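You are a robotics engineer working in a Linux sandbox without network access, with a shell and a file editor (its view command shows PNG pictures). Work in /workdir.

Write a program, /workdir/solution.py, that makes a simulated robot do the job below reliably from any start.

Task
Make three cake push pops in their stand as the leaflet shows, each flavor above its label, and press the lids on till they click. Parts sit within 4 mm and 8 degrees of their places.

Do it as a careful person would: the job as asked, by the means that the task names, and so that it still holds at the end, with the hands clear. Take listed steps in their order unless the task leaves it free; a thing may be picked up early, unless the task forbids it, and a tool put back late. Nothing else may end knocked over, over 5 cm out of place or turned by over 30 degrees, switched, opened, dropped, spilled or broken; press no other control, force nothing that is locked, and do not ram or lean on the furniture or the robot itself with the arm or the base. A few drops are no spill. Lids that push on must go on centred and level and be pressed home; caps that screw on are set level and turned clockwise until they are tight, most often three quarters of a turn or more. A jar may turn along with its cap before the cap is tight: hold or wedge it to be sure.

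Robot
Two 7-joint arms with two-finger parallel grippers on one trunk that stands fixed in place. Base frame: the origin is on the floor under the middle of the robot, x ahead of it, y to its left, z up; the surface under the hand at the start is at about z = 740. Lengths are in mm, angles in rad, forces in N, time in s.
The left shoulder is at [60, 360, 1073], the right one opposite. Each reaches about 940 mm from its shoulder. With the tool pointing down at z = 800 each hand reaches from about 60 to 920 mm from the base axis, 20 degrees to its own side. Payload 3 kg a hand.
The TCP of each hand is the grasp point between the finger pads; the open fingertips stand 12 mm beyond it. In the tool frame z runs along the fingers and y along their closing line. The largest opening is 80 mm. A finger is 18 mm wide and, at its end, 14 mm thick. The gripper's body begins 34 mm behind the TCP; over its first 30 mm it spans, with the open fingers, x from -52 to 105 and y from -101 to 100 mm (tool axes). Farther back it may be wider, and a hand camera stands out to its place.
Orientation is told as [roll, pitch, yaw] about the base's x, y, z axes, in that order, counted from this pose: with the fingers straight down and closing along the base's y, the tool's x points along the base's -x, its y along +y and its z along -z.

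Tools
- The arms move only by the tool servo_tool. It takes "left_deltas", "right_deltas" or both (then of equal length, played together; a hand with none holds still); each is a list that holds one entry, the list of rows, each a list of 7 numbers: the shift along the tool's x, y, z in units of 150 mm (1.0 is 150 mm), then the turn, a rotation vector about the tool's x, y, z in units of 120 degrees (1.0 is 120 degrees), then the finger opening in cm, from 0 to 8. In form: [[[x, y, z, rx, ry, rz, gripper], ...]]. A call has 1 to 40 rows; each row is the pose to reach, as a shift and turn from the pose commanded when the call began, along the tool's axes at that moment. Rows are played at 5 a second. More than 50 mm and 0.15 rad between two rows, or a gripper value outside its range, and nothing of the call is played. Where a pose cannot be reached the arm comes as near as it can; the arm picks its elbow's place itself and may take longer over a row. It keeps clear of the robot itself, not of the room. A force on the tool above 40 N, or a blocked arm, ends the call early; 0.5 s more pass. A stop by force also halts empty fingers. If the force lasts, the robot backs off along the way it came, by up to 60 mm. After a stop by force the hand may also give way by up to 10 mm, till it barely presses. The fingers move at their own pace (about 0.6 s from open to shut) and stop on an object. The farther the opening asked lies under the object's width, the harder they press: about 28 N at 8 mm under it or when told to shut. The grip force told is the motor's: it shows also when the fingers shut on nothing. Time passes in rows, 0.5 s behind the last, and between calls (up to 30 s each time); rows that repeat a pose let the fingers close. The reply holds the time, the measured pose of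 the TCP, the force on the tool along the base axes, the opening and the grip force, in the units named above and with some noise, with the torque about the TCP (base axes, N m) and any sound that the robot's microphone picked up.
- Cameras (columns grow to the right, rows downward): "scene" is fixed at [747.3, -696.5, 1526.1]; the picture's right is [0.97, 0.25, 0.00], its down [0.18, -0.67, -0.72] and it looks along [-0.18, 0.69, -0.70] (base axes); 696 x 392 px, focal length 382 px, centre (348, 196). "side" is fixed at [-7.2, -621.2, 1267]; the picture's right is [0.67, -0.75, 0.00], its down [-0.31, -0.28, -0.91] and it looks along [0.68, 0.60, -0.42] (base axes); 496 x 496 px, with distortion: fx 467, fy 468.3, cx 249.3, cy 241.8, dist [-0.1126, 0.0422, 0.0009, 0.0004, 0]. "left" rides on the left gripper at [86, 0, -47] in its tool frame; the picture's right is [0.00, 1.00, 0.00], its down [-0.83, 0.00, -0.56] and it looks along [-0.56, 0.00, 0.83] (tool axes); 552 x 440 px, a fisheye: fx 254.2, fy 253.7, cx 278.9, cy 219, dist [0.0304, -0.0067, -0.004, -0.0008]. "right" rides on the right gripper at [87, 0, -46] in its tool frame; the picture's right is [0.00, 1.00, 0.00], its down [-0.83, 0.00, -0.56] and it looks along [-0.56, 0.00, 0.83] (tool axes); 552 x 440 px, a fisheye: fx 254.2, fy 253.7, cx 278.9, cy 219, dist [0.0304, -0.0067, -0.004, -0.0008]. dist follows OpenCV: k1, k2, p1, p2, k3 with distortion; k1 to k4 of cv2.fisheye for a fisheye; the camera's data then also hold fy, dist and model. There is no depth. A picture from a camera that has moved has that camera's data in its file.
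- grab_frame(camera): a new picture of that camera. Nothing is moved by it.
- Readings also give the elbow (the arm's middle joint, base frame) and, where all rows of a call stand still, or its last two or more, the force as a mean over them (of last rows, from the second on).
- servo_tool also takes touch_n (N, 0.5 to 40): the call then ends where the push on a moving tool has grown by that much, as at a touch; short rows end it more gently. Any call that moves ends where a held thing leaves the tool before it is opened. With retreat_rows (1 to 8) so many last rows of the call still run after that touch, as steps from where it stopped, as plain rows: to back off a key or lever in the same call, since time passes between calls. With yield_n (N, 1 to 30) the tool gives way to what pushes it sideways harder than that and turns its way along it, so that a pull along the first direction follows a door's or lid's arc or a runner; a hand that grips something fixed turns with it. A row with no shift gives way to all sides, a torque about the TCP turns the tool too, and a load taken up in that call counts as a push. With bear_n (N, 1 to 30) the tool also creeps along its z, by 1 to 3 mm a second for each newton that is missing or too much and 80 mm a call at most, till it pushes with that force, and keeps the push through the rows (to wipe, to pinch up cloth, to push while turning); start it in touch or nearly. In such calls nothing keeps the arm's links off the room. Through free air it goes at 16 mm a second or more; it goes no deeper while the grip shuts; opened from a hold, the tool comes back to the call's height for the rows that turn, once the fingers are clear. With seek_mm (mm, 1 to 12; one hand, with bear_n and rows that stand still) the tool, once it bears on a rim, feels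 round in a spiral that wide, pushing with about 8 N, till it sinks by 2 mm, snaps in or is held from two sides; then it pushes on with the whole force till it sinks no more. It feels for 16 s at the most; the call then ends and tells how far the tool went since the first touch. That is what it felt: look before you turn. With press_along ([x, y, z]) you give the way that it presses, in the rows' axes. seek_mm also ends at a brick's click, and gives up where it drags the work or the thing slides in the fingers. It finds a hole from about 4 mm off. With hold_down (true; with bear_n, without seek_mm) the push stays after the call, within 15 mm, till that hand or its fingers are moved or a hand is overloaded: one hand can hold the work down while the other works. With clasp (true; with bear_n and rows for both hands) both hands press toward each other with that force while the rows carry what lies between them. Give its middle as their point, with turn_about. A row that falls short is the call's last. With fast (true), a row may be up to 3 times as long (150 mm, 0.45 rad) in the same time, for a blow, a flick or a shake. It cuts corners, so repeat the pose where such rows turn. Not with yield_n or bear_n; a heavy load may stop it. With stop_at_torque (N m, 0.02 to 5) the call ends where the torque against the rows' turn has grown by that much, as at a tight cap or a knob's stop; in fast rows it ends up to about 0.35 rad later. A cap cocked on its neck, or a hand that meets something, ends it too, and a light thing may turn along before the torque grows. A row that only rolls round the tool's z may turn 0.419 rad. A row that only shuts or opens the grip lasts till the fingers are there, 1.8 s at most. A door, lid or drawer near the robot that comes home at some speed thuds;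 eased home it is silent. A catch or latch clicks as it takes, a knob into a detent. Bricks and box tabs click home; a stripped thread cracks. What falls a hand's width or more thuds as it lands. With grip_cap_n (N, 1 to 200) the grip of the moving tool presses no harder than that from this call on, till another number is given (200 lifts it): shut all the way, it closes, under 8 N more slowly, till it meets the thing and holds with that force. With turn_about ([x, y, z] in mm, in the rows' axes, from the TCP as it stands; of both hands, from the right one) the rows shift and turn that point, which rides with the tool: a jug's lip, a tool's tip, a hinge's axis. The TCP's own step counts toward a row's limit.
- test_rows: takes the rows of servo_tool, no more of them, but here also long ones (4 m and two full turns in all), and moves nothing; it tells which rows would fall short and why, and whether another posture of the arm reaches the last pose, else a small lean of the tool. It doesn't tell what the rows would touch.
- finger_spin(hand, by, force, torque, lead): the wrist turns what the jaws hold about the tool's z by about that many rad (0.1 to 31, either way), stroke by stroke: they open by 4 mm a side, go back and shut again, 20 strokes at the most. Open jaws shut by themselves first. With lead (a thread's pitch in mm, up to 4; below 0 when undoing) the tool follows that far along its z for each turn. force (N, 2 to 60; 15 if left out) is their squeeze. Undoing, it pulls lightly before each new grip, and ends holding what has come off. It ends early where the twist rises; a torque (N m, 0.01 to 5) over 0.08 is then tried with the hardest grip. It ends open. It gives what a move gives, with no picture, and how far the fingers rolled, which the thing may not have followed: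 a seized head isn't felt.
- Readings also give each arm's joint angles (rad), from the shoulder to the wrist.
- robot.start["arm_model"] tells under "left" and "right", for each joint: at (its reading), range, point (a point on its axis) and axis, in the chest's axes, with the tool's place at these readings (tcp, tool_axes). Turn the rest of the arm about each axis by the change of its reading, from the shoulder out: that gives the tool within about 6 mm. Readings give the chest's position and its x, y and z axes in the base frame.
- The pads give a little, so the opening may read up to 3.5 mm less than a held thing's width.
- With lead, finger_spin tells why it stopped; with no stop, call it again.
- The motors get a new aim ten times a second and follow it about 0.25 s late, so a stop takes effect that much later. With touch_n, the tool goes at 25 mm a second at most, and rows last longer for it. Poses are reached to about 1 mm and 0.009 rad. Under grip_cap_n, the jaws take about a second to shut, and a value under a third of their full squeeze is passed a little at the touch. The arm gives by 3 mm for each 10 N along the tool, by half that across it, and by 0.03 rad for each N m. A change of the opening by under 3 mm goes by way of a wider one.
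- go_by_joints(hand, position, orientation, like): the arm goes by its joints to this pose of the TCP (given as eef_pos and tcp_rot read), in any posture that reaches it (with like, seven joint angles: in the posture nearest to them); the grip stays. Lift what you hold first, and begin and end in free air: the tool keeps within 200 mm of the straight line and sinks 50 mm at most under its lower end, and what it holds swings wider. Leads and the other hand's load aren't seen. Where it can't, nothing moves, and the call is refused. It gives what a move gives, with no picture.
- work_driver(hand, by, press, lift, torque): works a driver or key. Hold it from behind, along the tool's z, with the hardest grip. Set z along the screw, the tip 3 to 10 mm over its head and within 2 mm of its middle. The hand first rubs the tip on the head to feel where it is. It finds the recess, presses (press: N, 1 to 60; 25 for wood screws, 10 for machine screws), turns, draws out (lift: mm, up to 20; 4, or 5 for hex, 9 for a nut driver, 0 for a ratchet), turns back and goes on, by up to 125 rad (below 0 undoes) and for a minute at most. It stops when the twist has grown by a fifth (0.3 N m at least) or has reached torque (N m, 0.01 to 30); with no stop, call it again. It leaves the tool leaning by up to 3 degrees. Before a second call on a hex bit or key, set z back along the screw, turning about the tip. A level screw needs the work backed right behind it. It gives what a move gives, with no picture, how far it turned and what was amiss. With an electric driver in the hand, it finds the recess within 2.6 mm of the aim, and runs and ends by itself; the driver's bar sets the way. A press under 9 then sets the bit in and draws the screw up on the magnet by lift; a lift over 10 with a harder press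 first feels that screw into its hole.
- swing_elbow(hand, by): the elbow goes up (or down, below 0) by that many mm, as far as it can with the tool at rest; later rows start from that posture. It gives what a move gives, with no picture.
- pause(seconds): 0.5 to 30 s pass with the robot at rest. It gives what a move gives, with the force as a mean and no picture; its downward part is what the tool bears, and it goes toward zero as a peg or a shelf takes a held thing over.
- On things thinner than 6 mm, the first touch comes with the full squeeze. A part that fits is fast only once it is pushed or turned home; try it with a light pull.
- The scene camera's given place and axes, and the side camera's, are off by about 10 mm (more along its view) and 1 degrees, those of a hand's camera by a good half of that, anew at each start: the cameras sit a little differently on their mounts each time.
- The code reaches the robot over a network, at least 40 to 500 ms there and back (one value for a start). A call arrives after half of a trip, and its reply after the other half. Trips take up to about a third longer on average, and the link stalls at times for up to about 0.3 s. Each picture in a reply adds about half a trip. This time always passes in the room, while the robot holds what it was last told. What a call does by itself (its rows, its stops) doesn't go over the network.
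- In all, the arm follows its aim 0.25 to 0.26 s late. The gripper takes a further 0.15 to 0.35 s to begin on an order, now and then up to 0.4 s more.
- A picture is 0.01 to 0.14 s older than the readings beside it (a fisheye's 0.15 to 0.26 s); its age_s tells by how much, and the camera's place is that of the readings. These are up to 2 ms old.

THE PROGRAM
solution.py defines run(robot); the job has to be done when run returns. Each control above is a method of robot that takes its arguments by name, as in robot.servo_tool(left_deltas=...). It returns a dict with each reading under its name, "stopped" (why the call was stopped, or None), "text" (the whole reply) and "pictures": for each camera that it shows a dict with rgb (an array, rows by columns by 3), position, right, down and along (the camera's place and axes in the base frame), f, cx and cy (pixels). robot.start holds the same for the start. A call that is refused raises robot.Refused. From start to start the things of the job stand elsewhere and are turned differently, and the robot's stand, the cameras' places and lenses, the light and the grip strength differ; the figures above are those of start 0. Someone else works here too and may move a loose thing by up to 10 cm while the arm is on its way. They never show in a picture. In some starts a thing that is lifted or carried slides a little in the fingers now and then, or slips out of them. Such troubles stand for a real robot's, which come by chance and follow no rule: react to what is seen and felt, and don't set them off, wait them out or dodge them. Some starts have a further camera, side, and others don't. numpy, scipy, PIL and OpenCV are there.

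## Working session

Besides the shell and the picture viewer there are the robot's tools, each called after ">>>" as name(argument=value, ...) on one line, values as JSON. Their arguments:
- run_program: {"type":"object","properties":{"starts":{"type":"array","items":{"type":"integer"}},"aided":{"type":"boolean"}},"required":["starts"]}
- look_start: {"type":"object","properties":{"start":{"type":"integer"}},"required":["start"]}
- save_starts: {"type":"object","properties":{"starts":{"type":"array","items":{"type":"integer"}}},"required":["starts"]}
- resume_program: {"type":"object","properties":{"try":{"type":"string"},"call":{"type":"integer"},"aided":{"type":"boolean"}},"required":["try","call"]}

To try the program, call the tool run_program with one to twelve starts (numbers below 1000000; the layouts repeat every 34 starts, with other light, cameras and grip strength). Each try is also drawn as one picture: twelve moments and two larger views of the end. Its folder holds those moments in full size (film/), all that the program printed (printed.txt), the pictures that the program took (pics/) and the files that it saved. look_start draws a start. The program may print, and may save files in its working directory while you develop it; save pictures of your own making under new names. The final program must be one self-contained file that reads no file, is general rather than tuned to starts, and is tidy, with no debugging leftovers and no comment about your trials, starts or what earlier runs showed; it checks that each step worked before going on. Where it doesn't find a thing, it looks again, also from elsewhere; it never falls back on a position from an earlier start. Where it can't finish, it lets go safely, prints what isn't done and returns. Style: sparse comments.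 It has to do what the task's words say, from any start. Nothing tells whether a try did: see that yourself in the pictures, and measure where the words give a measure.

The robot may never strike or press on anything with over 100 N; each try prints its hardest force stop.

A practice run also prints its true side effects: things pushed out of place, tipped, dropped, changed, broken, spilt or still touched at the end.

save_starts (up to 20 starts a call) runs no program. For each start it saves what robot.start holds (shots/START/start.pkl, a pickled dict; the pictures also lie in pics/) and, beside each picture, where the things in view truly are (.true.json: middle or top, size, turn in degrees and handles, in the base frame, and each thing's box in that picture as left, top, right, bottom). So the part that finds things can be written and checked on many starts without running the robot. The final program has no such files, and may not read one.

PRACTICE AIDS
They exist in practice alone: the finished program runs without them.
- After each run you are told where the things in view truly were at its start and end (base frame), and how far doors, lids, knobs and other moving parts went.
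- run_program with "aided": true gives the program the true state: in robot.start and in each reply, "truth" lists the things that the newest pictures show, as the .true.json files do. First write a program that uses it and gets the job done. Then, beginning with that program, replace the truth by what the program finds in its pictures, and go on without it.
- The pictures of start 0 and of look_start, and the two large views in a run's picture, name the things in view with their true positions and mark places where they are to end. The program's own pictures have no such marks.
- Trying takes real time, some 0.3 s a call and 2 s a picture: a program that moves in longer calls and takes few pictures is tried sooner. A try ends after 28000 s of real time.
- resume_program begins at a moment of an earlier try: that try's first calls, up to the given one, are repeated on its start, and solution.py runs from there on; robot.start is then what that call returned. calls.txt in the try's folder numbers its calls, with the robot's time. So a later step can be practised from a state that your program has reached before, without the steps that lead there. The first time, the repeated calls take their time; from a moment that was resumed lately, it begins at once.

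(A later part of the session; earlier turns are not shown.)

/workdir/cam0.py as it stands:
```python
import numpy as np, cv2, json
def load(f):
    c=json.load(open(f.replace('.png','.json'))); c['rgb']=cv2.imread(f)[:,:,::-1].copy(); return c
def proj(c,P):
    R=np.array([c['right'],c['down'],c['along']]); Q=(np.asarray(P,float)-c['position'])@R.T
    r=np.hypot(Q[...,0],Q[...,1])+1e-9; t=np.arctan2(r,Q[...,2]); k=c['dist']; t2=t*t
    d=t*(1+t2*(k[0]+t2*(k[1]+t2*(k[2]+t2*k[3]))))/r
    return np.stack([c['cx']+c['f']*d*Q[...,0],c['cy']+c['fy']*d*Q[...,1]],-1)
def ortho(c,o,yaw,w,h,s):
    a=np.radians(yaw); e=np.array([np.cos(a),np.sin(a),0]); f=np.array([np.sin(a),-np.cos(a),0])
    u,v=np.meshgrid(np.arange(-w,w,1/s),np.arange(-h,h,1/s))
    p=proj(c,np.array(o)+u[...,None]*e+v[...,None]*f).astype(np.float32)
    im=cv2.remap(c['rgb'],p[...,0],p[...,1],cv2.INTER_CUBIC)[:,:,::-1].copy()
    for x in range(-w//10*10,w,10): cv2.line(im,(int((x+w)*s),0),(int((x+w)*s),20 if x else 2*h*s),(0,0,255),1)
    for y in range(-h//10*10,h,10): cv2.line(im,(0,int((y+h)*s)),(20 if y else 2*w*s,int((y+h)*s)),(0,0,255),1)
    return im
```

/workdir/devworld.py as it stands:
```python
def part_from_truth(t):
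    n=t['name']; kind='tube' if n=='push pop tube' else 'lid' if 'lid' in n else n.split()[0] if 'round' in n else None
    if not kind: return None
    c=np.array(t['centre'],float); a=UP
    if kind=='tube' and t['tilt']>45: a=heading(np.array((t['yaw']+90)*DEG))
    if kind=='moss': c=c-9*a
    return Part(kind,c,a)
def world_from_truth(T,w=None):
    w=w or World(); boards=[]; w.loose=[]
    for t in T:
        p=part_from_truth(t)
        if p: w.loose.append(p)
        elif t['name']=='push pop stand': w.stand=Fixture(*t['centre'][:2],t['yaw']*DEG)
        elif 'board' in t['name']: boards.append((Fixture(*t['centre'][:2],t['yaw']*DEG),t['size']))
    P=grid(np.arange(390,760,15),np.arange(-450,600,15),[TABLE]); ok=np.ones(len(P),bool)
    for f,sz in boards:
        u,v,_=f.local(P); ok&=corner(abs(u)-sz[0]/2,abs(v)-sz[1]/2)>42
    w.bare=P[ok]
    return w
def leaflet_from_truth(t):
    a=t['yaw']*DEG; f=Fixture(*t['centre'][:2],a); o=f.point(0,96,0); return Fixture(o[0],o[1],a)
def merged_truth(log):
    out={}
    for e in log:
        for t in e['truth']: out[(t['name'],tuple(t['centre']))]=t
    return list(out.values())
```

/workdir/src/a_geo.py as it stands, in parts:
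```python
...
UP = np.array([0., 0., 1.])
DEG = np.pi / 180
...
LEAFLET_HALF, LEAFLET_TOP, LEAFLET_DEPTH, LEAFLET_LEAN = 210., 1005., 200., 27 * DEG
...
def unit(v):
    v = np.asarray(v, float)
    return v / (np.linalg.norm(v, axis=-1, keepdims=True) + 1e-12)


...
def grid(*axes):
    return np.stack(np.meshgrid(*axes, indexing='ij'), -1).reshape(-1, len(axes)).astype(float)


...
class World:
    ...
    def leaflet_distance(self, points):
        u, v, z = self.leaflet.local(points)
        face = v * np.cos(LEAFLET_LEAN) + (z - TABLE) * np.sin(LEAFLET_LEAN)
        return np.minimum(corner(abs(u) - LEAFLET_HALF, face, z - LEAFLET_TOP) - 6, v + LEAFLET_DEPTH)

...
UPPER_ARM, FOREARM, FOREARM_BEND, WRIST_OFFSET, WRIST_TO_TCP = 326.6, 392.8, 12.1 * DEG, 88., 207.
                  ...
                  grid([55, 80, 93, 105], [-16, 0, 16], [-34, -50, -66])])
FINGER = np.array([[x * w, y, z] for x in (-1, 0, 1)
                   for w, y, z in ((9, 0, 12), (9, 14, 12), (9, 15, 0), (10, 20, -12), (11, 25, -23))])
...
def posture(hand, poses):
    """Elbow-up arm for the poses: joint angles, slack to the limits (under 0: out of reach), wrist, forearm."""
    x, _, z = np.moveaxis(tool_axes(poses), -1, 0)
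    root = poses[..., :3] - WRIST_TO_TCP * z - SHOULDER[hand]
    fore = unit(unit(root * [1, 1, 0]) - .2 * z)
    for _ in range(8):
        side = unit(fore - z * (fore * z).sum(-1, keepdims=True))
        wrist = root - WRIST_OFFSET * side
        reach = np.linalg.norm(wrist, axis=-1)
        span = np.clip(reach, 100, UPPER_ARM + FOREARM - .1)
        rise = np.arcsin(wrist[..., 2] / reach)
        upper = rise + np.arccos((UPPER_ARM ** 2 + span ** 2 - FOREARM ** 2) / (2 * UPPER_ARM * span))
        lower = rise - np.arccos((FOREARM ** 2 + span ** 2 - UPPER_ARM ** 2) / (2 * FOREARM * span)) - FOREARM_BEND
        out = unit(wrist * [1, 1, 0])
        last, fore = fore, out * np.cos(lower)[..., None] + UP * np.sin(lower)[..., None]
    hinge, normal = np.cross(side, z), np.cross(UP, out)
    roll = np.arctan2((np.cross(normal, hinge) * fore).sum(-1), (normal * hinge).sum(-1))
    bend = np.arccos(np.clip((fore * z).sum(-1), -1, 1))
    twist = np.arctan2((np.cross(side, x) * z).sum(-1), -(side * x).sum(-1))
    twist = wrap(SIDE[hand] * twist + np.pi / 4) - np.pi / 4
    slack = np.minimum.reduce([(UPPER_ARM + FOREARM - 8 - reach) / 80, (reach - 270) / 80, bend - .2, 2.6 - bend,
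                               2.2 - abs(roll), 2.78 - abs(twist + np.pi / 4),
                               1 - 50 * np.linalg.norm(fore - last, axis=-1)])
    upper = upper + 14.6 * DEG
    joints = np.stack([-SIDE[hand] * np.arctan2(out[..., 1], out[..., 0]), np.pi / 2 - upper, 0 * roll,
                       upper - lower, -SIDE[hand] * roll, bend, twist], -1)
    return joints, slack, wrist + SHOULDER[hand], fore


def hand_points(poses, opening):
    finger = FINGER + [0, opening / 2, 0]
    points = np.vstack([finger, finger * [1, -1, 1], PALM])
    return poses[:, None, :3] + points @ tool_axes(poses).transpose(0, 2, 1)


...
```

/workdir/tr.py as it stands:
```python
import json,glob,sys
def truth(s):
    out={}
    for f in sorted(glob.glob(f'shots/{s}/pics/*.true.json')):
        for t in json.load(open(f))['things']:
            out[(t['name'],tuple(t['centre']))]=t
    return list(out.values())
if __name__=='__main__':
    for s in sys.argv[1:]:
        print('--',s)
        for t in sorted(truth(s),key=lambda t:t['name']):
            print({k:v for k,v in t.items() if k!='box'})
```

>>> run_program(starts=[0], aided=true)

```text
start 0: the program ran to its end; ended at 30 s after 13 calls; force stops 0; side effects: none; picture: runs/009_start0/film.png
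truly, at the start (base frame, mm): push pop stand middle [583.0, 126.0, 775.0], turned -13.0 degrees; push pop tube middle [621.0, 335.0, 773.0], turned -64.0 degrees; push pop tube middle [585.0, 409.0, 773.0], turned -64.0 degrees; push pop tube middle [547.0, 486.0, 773.0], turned -64.0 degrees; cocoa sponge round middle [496.0, -75.0, 752.0], turned 77.0 degrees; berry sponge round middle [687.0, -2.0, 752.0], turned -84.0 degrees; lemon sponge round middle [480.0, -154.0, 752.0], turned -150.0 degrees; moss sponge round middle [851.0, -208.0, 761.0], turned 16.0 degrees; moss sponge round middle [945.0, -268.0, 761.0], turned -108.0 degrees; moss sponge round middle [680.0, -88.0, 769.0], turned 32.0 degrees; push pop lid middle [595.0, -346.0, 752.0], turned -133.0 degrees; push pop lid middle [588.0, 0.0, 752.0], turned -45.0 degrees; push pop lid middle [669.0, -242.0, 760.0], turned 128.0 degrees; marble tube board middle [589.0, 413.0, 748.0], turned -64.0 degrees; marble sponge board middle [668.0, -180.0, 744.0], turned -90.0 degrees
truly, at the end (base frame, mm): push pop stand middle [583.0, 126.0, 775.0], turned -13.0 degrees; push pop tube middle [621.0, 335.0, 773.0], turned -64.0 degrees; push pop tube middle [585.0, 409.0, 773.0], turned -64.0 degrees; push pop tube middle [547.0, 486.0, 773.0], turned -64.0 degrees; cocoa sponge round middle [496.0, -75.0, 752.0], turned 77.0 degrees; berry sponge round middle [687.0, -2.0, 752.0], turned -84.0 degrees; lemon sponge round middle [480.0, -154.0, 752.0], turned -150.0 degrees; moss sponge round middle [851.0, -208.0, 761.0], turned 16.0 degrees; moss sponge round middle [945.0, -268.0, 761.0], turned -108.0 degrees; moss sponge round middle [680.0, -88.0, 769.0], turned 32.0 degrees; push pop lid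 middle [595.0, -346.0, 752.0], turned -133.0 degrees; push pop lid middle [588.0, 0.0, 752.0], turned -45.0 degrees; push pop lid middle [669.0, -242.0, 760.0], turned 128.0 degrees; marble sponge board middle [668.0, -180.0, 744.0], turned -90.0 degrees
[5.2000e+02 1.3000e+02 1.0999e+03 7.0000e-03 8.7100e-01 1.5780e+00] [ 5.2010e+02 -9.0400e+01  1.0704e+03  3.0000e-03 -6.9800e-01  1.5670e+00]
```

```bash
cd /workdir && cat > t_hand.py <<'EOF'
import glob
exec(open('src/a_geo.py').read())
from cam0 import load,proj
fs=sorted(glob.glob('runs/009_start0/pics/0*_right.png'))[1:]
poses=[[520,130,1060,0,0]]+[[520,130,1060,0,y*DEG] for y in (45,90,-45,-90)]+[[520,130,1100,50*DEG,90*DEG]]
out=[]
for f,p in zip(fs,poses):
    c=load(f); p=np.array(p,float); 
    # upright virtual pinhole toward the palm
    o=c['position']; d=unit(p[:3]+[0,0,50]-o); r=unit(np.cross(d,UP)); dn=np.cross(d,r)
    u,v=np.meshgrid(np.arange(-320,320),np.arange(-300,260)); F=620
    px=proj(c,o+100*(d+u[...,None]*r/F+v[...,None]*dn/F)).astype(np.float32)
    im=cv2.remap(c['rgb'],px[...,0],px[...,1],cv2.INTER_CUBIC)[:,:,::-1].copy()
    im=np.clip(im*1.4,0,255).astype(np.uint8)
    for q in hand_points(p[None],80)[0]-o:
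        cv2.circle(im,(int(320+F*(q@r)/(q@d)),int(300+F*(q@dn)/(q@d))),1,(0,0,255),-1)
    out.append(im)
cv2.imwrite('v/a.png',np.vstack([np.hstack(out[:3]),np.hstack(out[3:])]))
EOF
python3 t_hand.py
```

```text
(no output)
```

View /workdir/v/a.png

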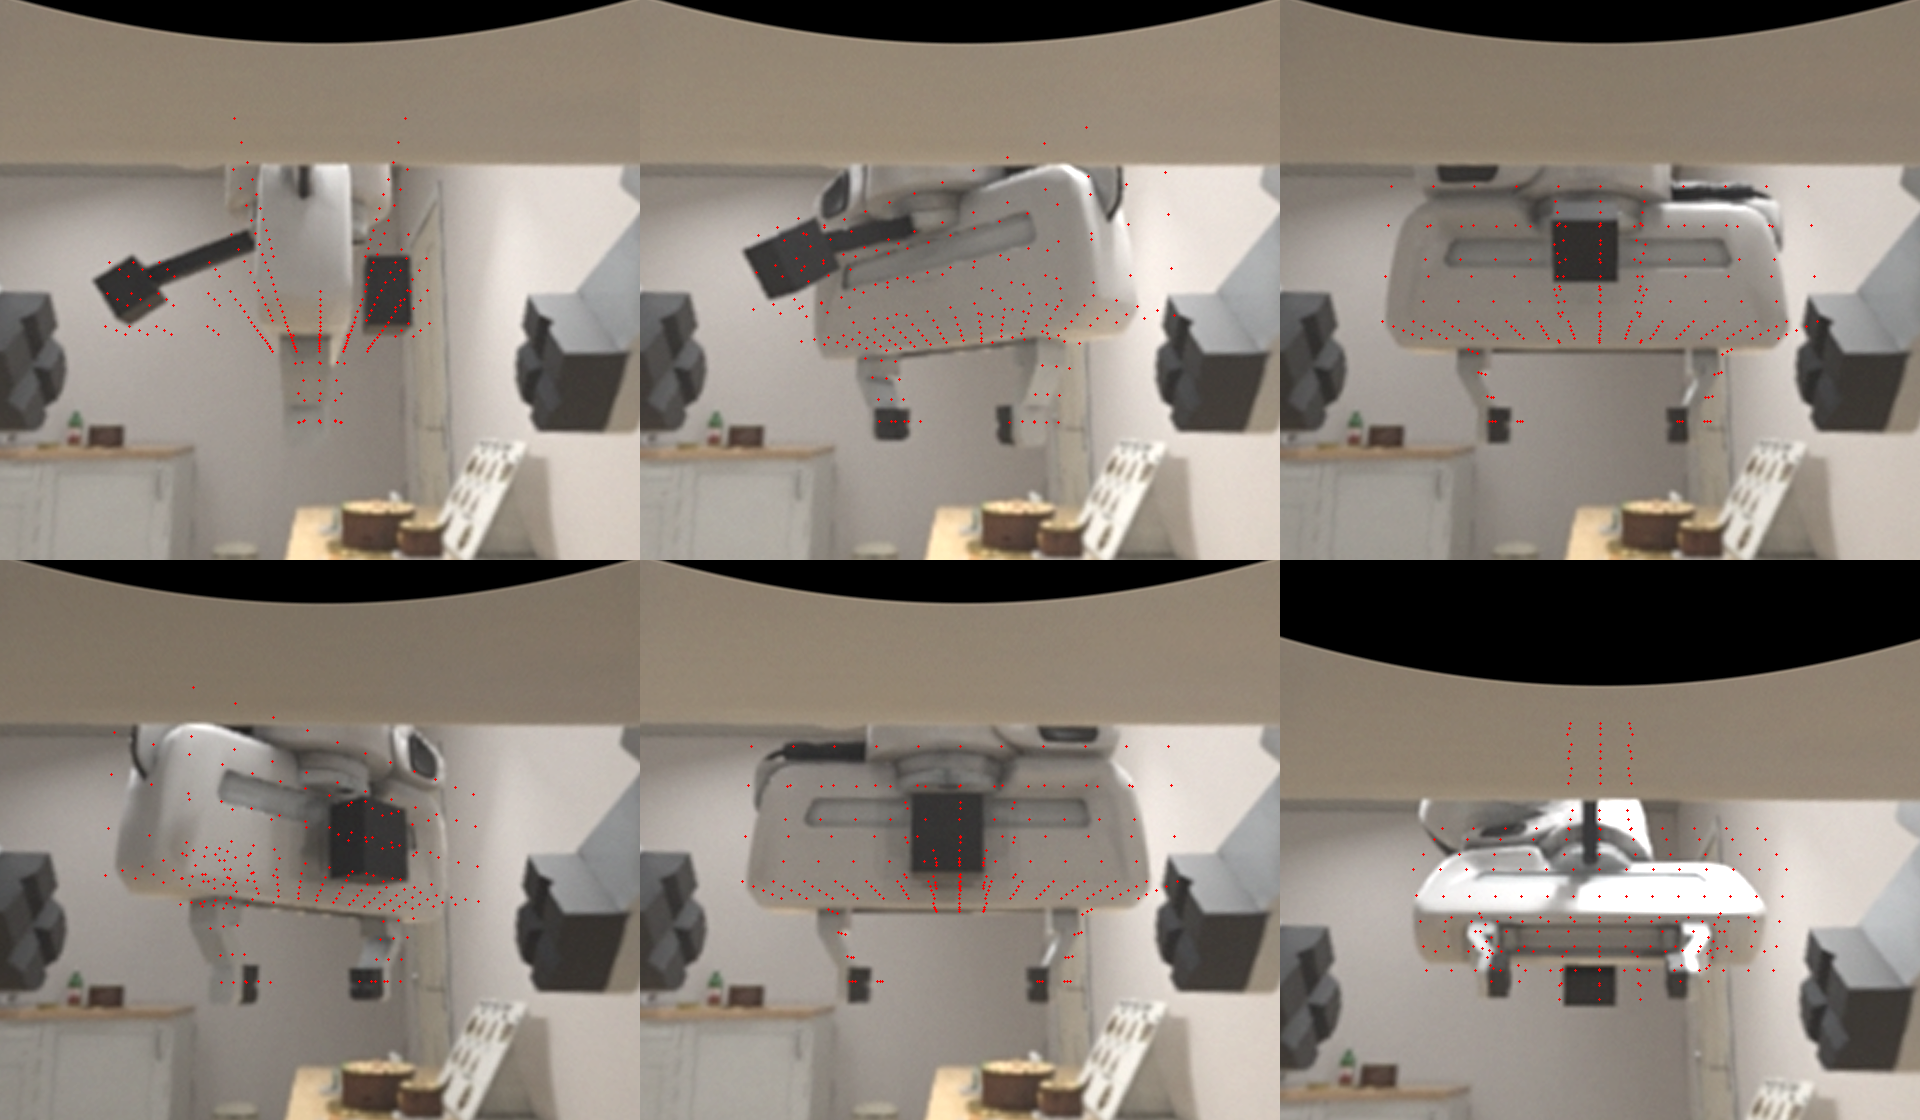

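```bash
cd /workdir && python3 - <<'EOF'
s=open('src/a_geo.py').read()
i=s.index('PALM = '); j=s.index('FINGER = ')
s=s[:i]+'''PALM = np.vstack([grid([-16, 0, 16], np.linspace(-94, 94, 17), [-34]),
                  grid([-19, 19], np.linspace(-101, 101, 15), [-44, -70]),
                  grid([-19, 19], np.linspace(-90, 90, 9), [-100]),
                  grid([-52, -40, -29], [-16, 0, 16], [-45, -62, -80]),
                  [[x, y, z] for x, z in ((85, -44), (95, -54), (105, -65), (69, -56), (50, -72)) for y in (-14, 0, 14)]])
'''+s[j:]
s=s.replace('''    slack = np.minimum.reduce([(UPPER_ARM + FOREARM - 8 - reach) / 80, (reach - 270) / 80, bend - .2, 2.6 - bend,
                               2.2 - abs(roll), 2.78 - abs(twist + np.pi / 4),
                               1 - 50 * np.linalg.norm(fore - last, axis=-1)])''','''    spare = UPPER_ARM + FOREARM - reach
    slack = np.minimum.reduce([np.sign(spare) * np.sqrt(abs(spare) / 120), (reach - 270) / 80, bend - .2, 2.6 - bend,
                               2.2 - abs(roll), 2.78 - abs(twist + np.pi / 4),
                               1 - 50 * np.linalg.norm(fore - last, axis=-1)])''')
s=s.replace("face, z - LEAFLET_TOP) - 6,","face, z - LEAFLET_TOP) - 4,")
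open('src/a_geo.py','w').write(s)
EOF
python3 t_dbg.py; export OMP_NUM_THREADS=1; (python3 t_plan.py $(seq 0 16) > v/p1.txt 2>&1 & python3 t_plan.py $(seq 17 33) > v/p2.txt 2>&1; wait); cat v/p1.txt v/p2.txt | grep -E "FAIL|NOSP|[lr][1-9][0-9]/"
```

```text
0 moss stand uv [441. 302.] leaf uv [ 375. -143.] empty 6 full 6 right [ 45. 180.] slack 0.01 st 289 lf 27 all 27 own 16 low 751 links 24
1 moss stand uv [ -33. -137.] leaf uv [-38.  49.] empty 0 full 0 left [ 0. 30.] slack 0.48 st 13 lf 12 all 12 own 17 low 753 links 20
2 tube stand uv [-218.   40.] leaf uv [-195.  203.] empty 160 full 162 left [ -7. -16.] slack 0.15 st -3 lf 127 all -3 own 7 low 760 links 69
2 berry stand uv [  -0. -112.] leaf uv [17. 43.] empty 3 full 64 left [  7. 338.] slack -0.45 st 10 lf 10 all 8 own 33 low 752 links 31
3 tube stand uv [-218.   63.] leaf uv [-204.  241.] empty 160 full 160 left [ 0. -6.] slack 0.27 st -3 lf 157 all -3 own 9 low 761 links 71
3 moss stand uv [  63. -102.] leaf uv [62. 52.] empty 4 full 4 left [  7. 188.] slack 0.39 st 4 lf 3 all 3 own 17 low 752 links 4
5 moss stand uv [ 357. -344.] leaf uv [259. -44.] empty 6 full 6 right [ 45. 225.] slack 0.23 st 276 lf 5 all 5 own 16 low 751 links 68
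8 lid stand uv [  85. -112.] leaf uv [47. 60.] empty 1 full 1 right [  7. 338.] slack 0.48 st 8 lf 22 all 8 own 30 low 749 links 21
10 lid stand uv [-431. -134.] leaf uv [277. -40.] empty 4 full 4 right [ 38. 202.] slack 0.14 st 203 lf 11 all 11 own 16 low 748 links 71
18 moss stand uv [-221. -392.] leaf uv [268. -59.] empty 3 full 3 right [-38.  38.] slack 0.20 st 263 lf 12 all 12 own 15 low 749 links 64
30 lid stand uv [346. 335.] leaf uv [ 378. -150.] empty 2 full 2 right [-30. 352.] slack 0.27 st 260 lf 27 all 23 own 20 low 748 links 60
32 lid stand uv [ -68. -117.] leaf uv [-53.  62.] empty 1 full 61 left [  7. 202.] slack -0.12 st 18 lf 13 all 13 own 30 low 749 links 2
23 lid stand uv [ 320. -288.] leaf uv [320. -96.] empty 7 full 7 right [ 38. 188.] slack 0.03 st 199 lf 7 all 7 own 16 low 748 links 68
21 tube stand uv [-243.   63.] leaf uv [-242.  284.] empty 3 full 3 left [  0. -22.] slack 0.21 st 7 lf 198 all 7 own 9 low 761 links 81
2 L 7s l4/38 l1/30 FAIL[628. 245. 773.] r0/7 FAIL[788.  33. 752.] l0/7 l0/0 l0/-7 r0/7 r0/0 r0/0 l2/-7
3 L 5s l2/45 l2/45 FAIL[591. 272. 773.] l0/7 l0/7 l0/7 r0/7 r0/7 l4/7 r0/0 r0/7 r1/-7
19 - 5s l2/45 l0/38 FAIL[608. 342. 773.] l0/0 l0/7 r2/-22 r0/7 r0/7 l1/15 r0/0 r0/-7 r5/15
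26 - 7s (99:l1/0)l0/45 (99:l1/0)l0/45 (99:l0/7)l0/45 l0/7 r1/15 r2/22 r0/0 l0/0 FAIL[814.  53. 752.] l0/0 r1/-7 r4/-15
32 L 7s (99:l1/0)l0/45 (99:l1/0)l0/45 (99:l0/7)l0/45 l1/15 r1/0 r0/7 r0/7 r0/7 r5/-30 r0/7 r0/7 FAIL[819.  53. 752.]
```

```bash
cd /workdir && grep -h -o -E "\] [a-zA-Z].*$" runs/00[2-7]*/printed.txt | grep -v "^\] [wq] " | sed 's/.*\] \([a-zA-Z]\)/\1/' | cut -c1-260 | sort | uniq -c | sort -rn | head -20; tail -5 runs/006_start0/calls.txt | cut -c1-200; grep -h -i -B2 -A2 snap runs/00[67]*/printed.txt | cut -c1-250 | head
```

```text
      7 w 80.1 None []
      6 w 80.2 None []
      2 w 56.3 13.4 q [-1.7, -0.7, 2.4, 1.7, 0.6, 0.9, -0.8]  
      2 w 56.3 13.3 q [-1.7, -0.7, 2.4, 1.7, 0.6, 0.9, -0.8]  
      2 w 39.1 3.7 q [-2.1, -1.0, 2.5, 1.1, 0.6, 1.2, -0.6]  
      2 w 0.0 19.6 q [2.4, -0.3, -2.2, 2.4, -2.8, -0.5, -2.0]  
      2 w 0.0 19.1 q [2.4, -0.3, -2.2, 2.4, -2.8, -0.5, -2.0]  
      1 w 80.2 0.0 q [0.0, -0.5, -0.1, 2.6, -0.1, 1.0, -0.1]  
      1 w 79.7 0.1 q [0.3, -0.1, 0.0, 2.4, 0.0, 0.8, 0.3]  
      1 w 78.2 0.1 q [-2.2, -0.7, 2.3, 2.2, 0.9, 0.7, -0.6]  
      1 w 78.2 0.0 q [-2.3, -0.8, 2.4, 2.2, 1.0, 0.6, -0.6]  
      1 w 76.2 0.1 q [0.1, 0.7, 0.1, 1.9, -0.1, 0.5, -1.3]  
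      1 w 76.2 0.0 q [0.1, 0.6, 0.1, 1.9, -0.1, 0.6, -1.3]  
      1 w 72.2 0.1 q [0.5, 0.9, 0.2, 1.2, -0.2, 1.1, -0.6]  
      1 w 72.2 0.0 q [0.5, 0.9, 0.2, 1.1, -0.2, 1.2, -0.6]  
      1 w 70.6 0.1 q [-0.1, 1.5, 0.4, 0.7, -0.8, 0.3, -2.8]  
      1 w 70.6 0.0 q [-0.1, 1.2, 0.2, 1.2, -0.9, 0.1, -2.5]  
      1 w 70.0 0.1 q [-1.7, -0.7, 2.4, 1.7, 0.6, 0.9, -0.8]  
      1 w 70.0 0.1 q [-1.6, -0.6, 2.4, 1.7, 0.5, 1.0, -0.8]  
      1 w 69.8 0.1 q [-0.3, 0.5, 0.0, 2.3, -0.0, 0.4, 0.2]  
189 332.5 s grab_frame
190 335.1 s servo_tool
191 335.5 s grab_frame
192 337.0 s servo_tool
193 337.3 s grab_frame
chest position: [-0.6, -0.2, 1072.9]
chest axes: [[1.0, 0.0, 0.0007], [0.0, 1.0, 0.0002], [-0.0007, -0.0002, 1.0]]
heard: snap
stops so far: 2, the hardest at 43 N
   truth [([595.0, -346.0, 752.0], -133.0, 0), ([590.0, 1.0, 752.0], -42.0, 0), ([666.0, 108.0, 882.0], 116.0, 1)]
```

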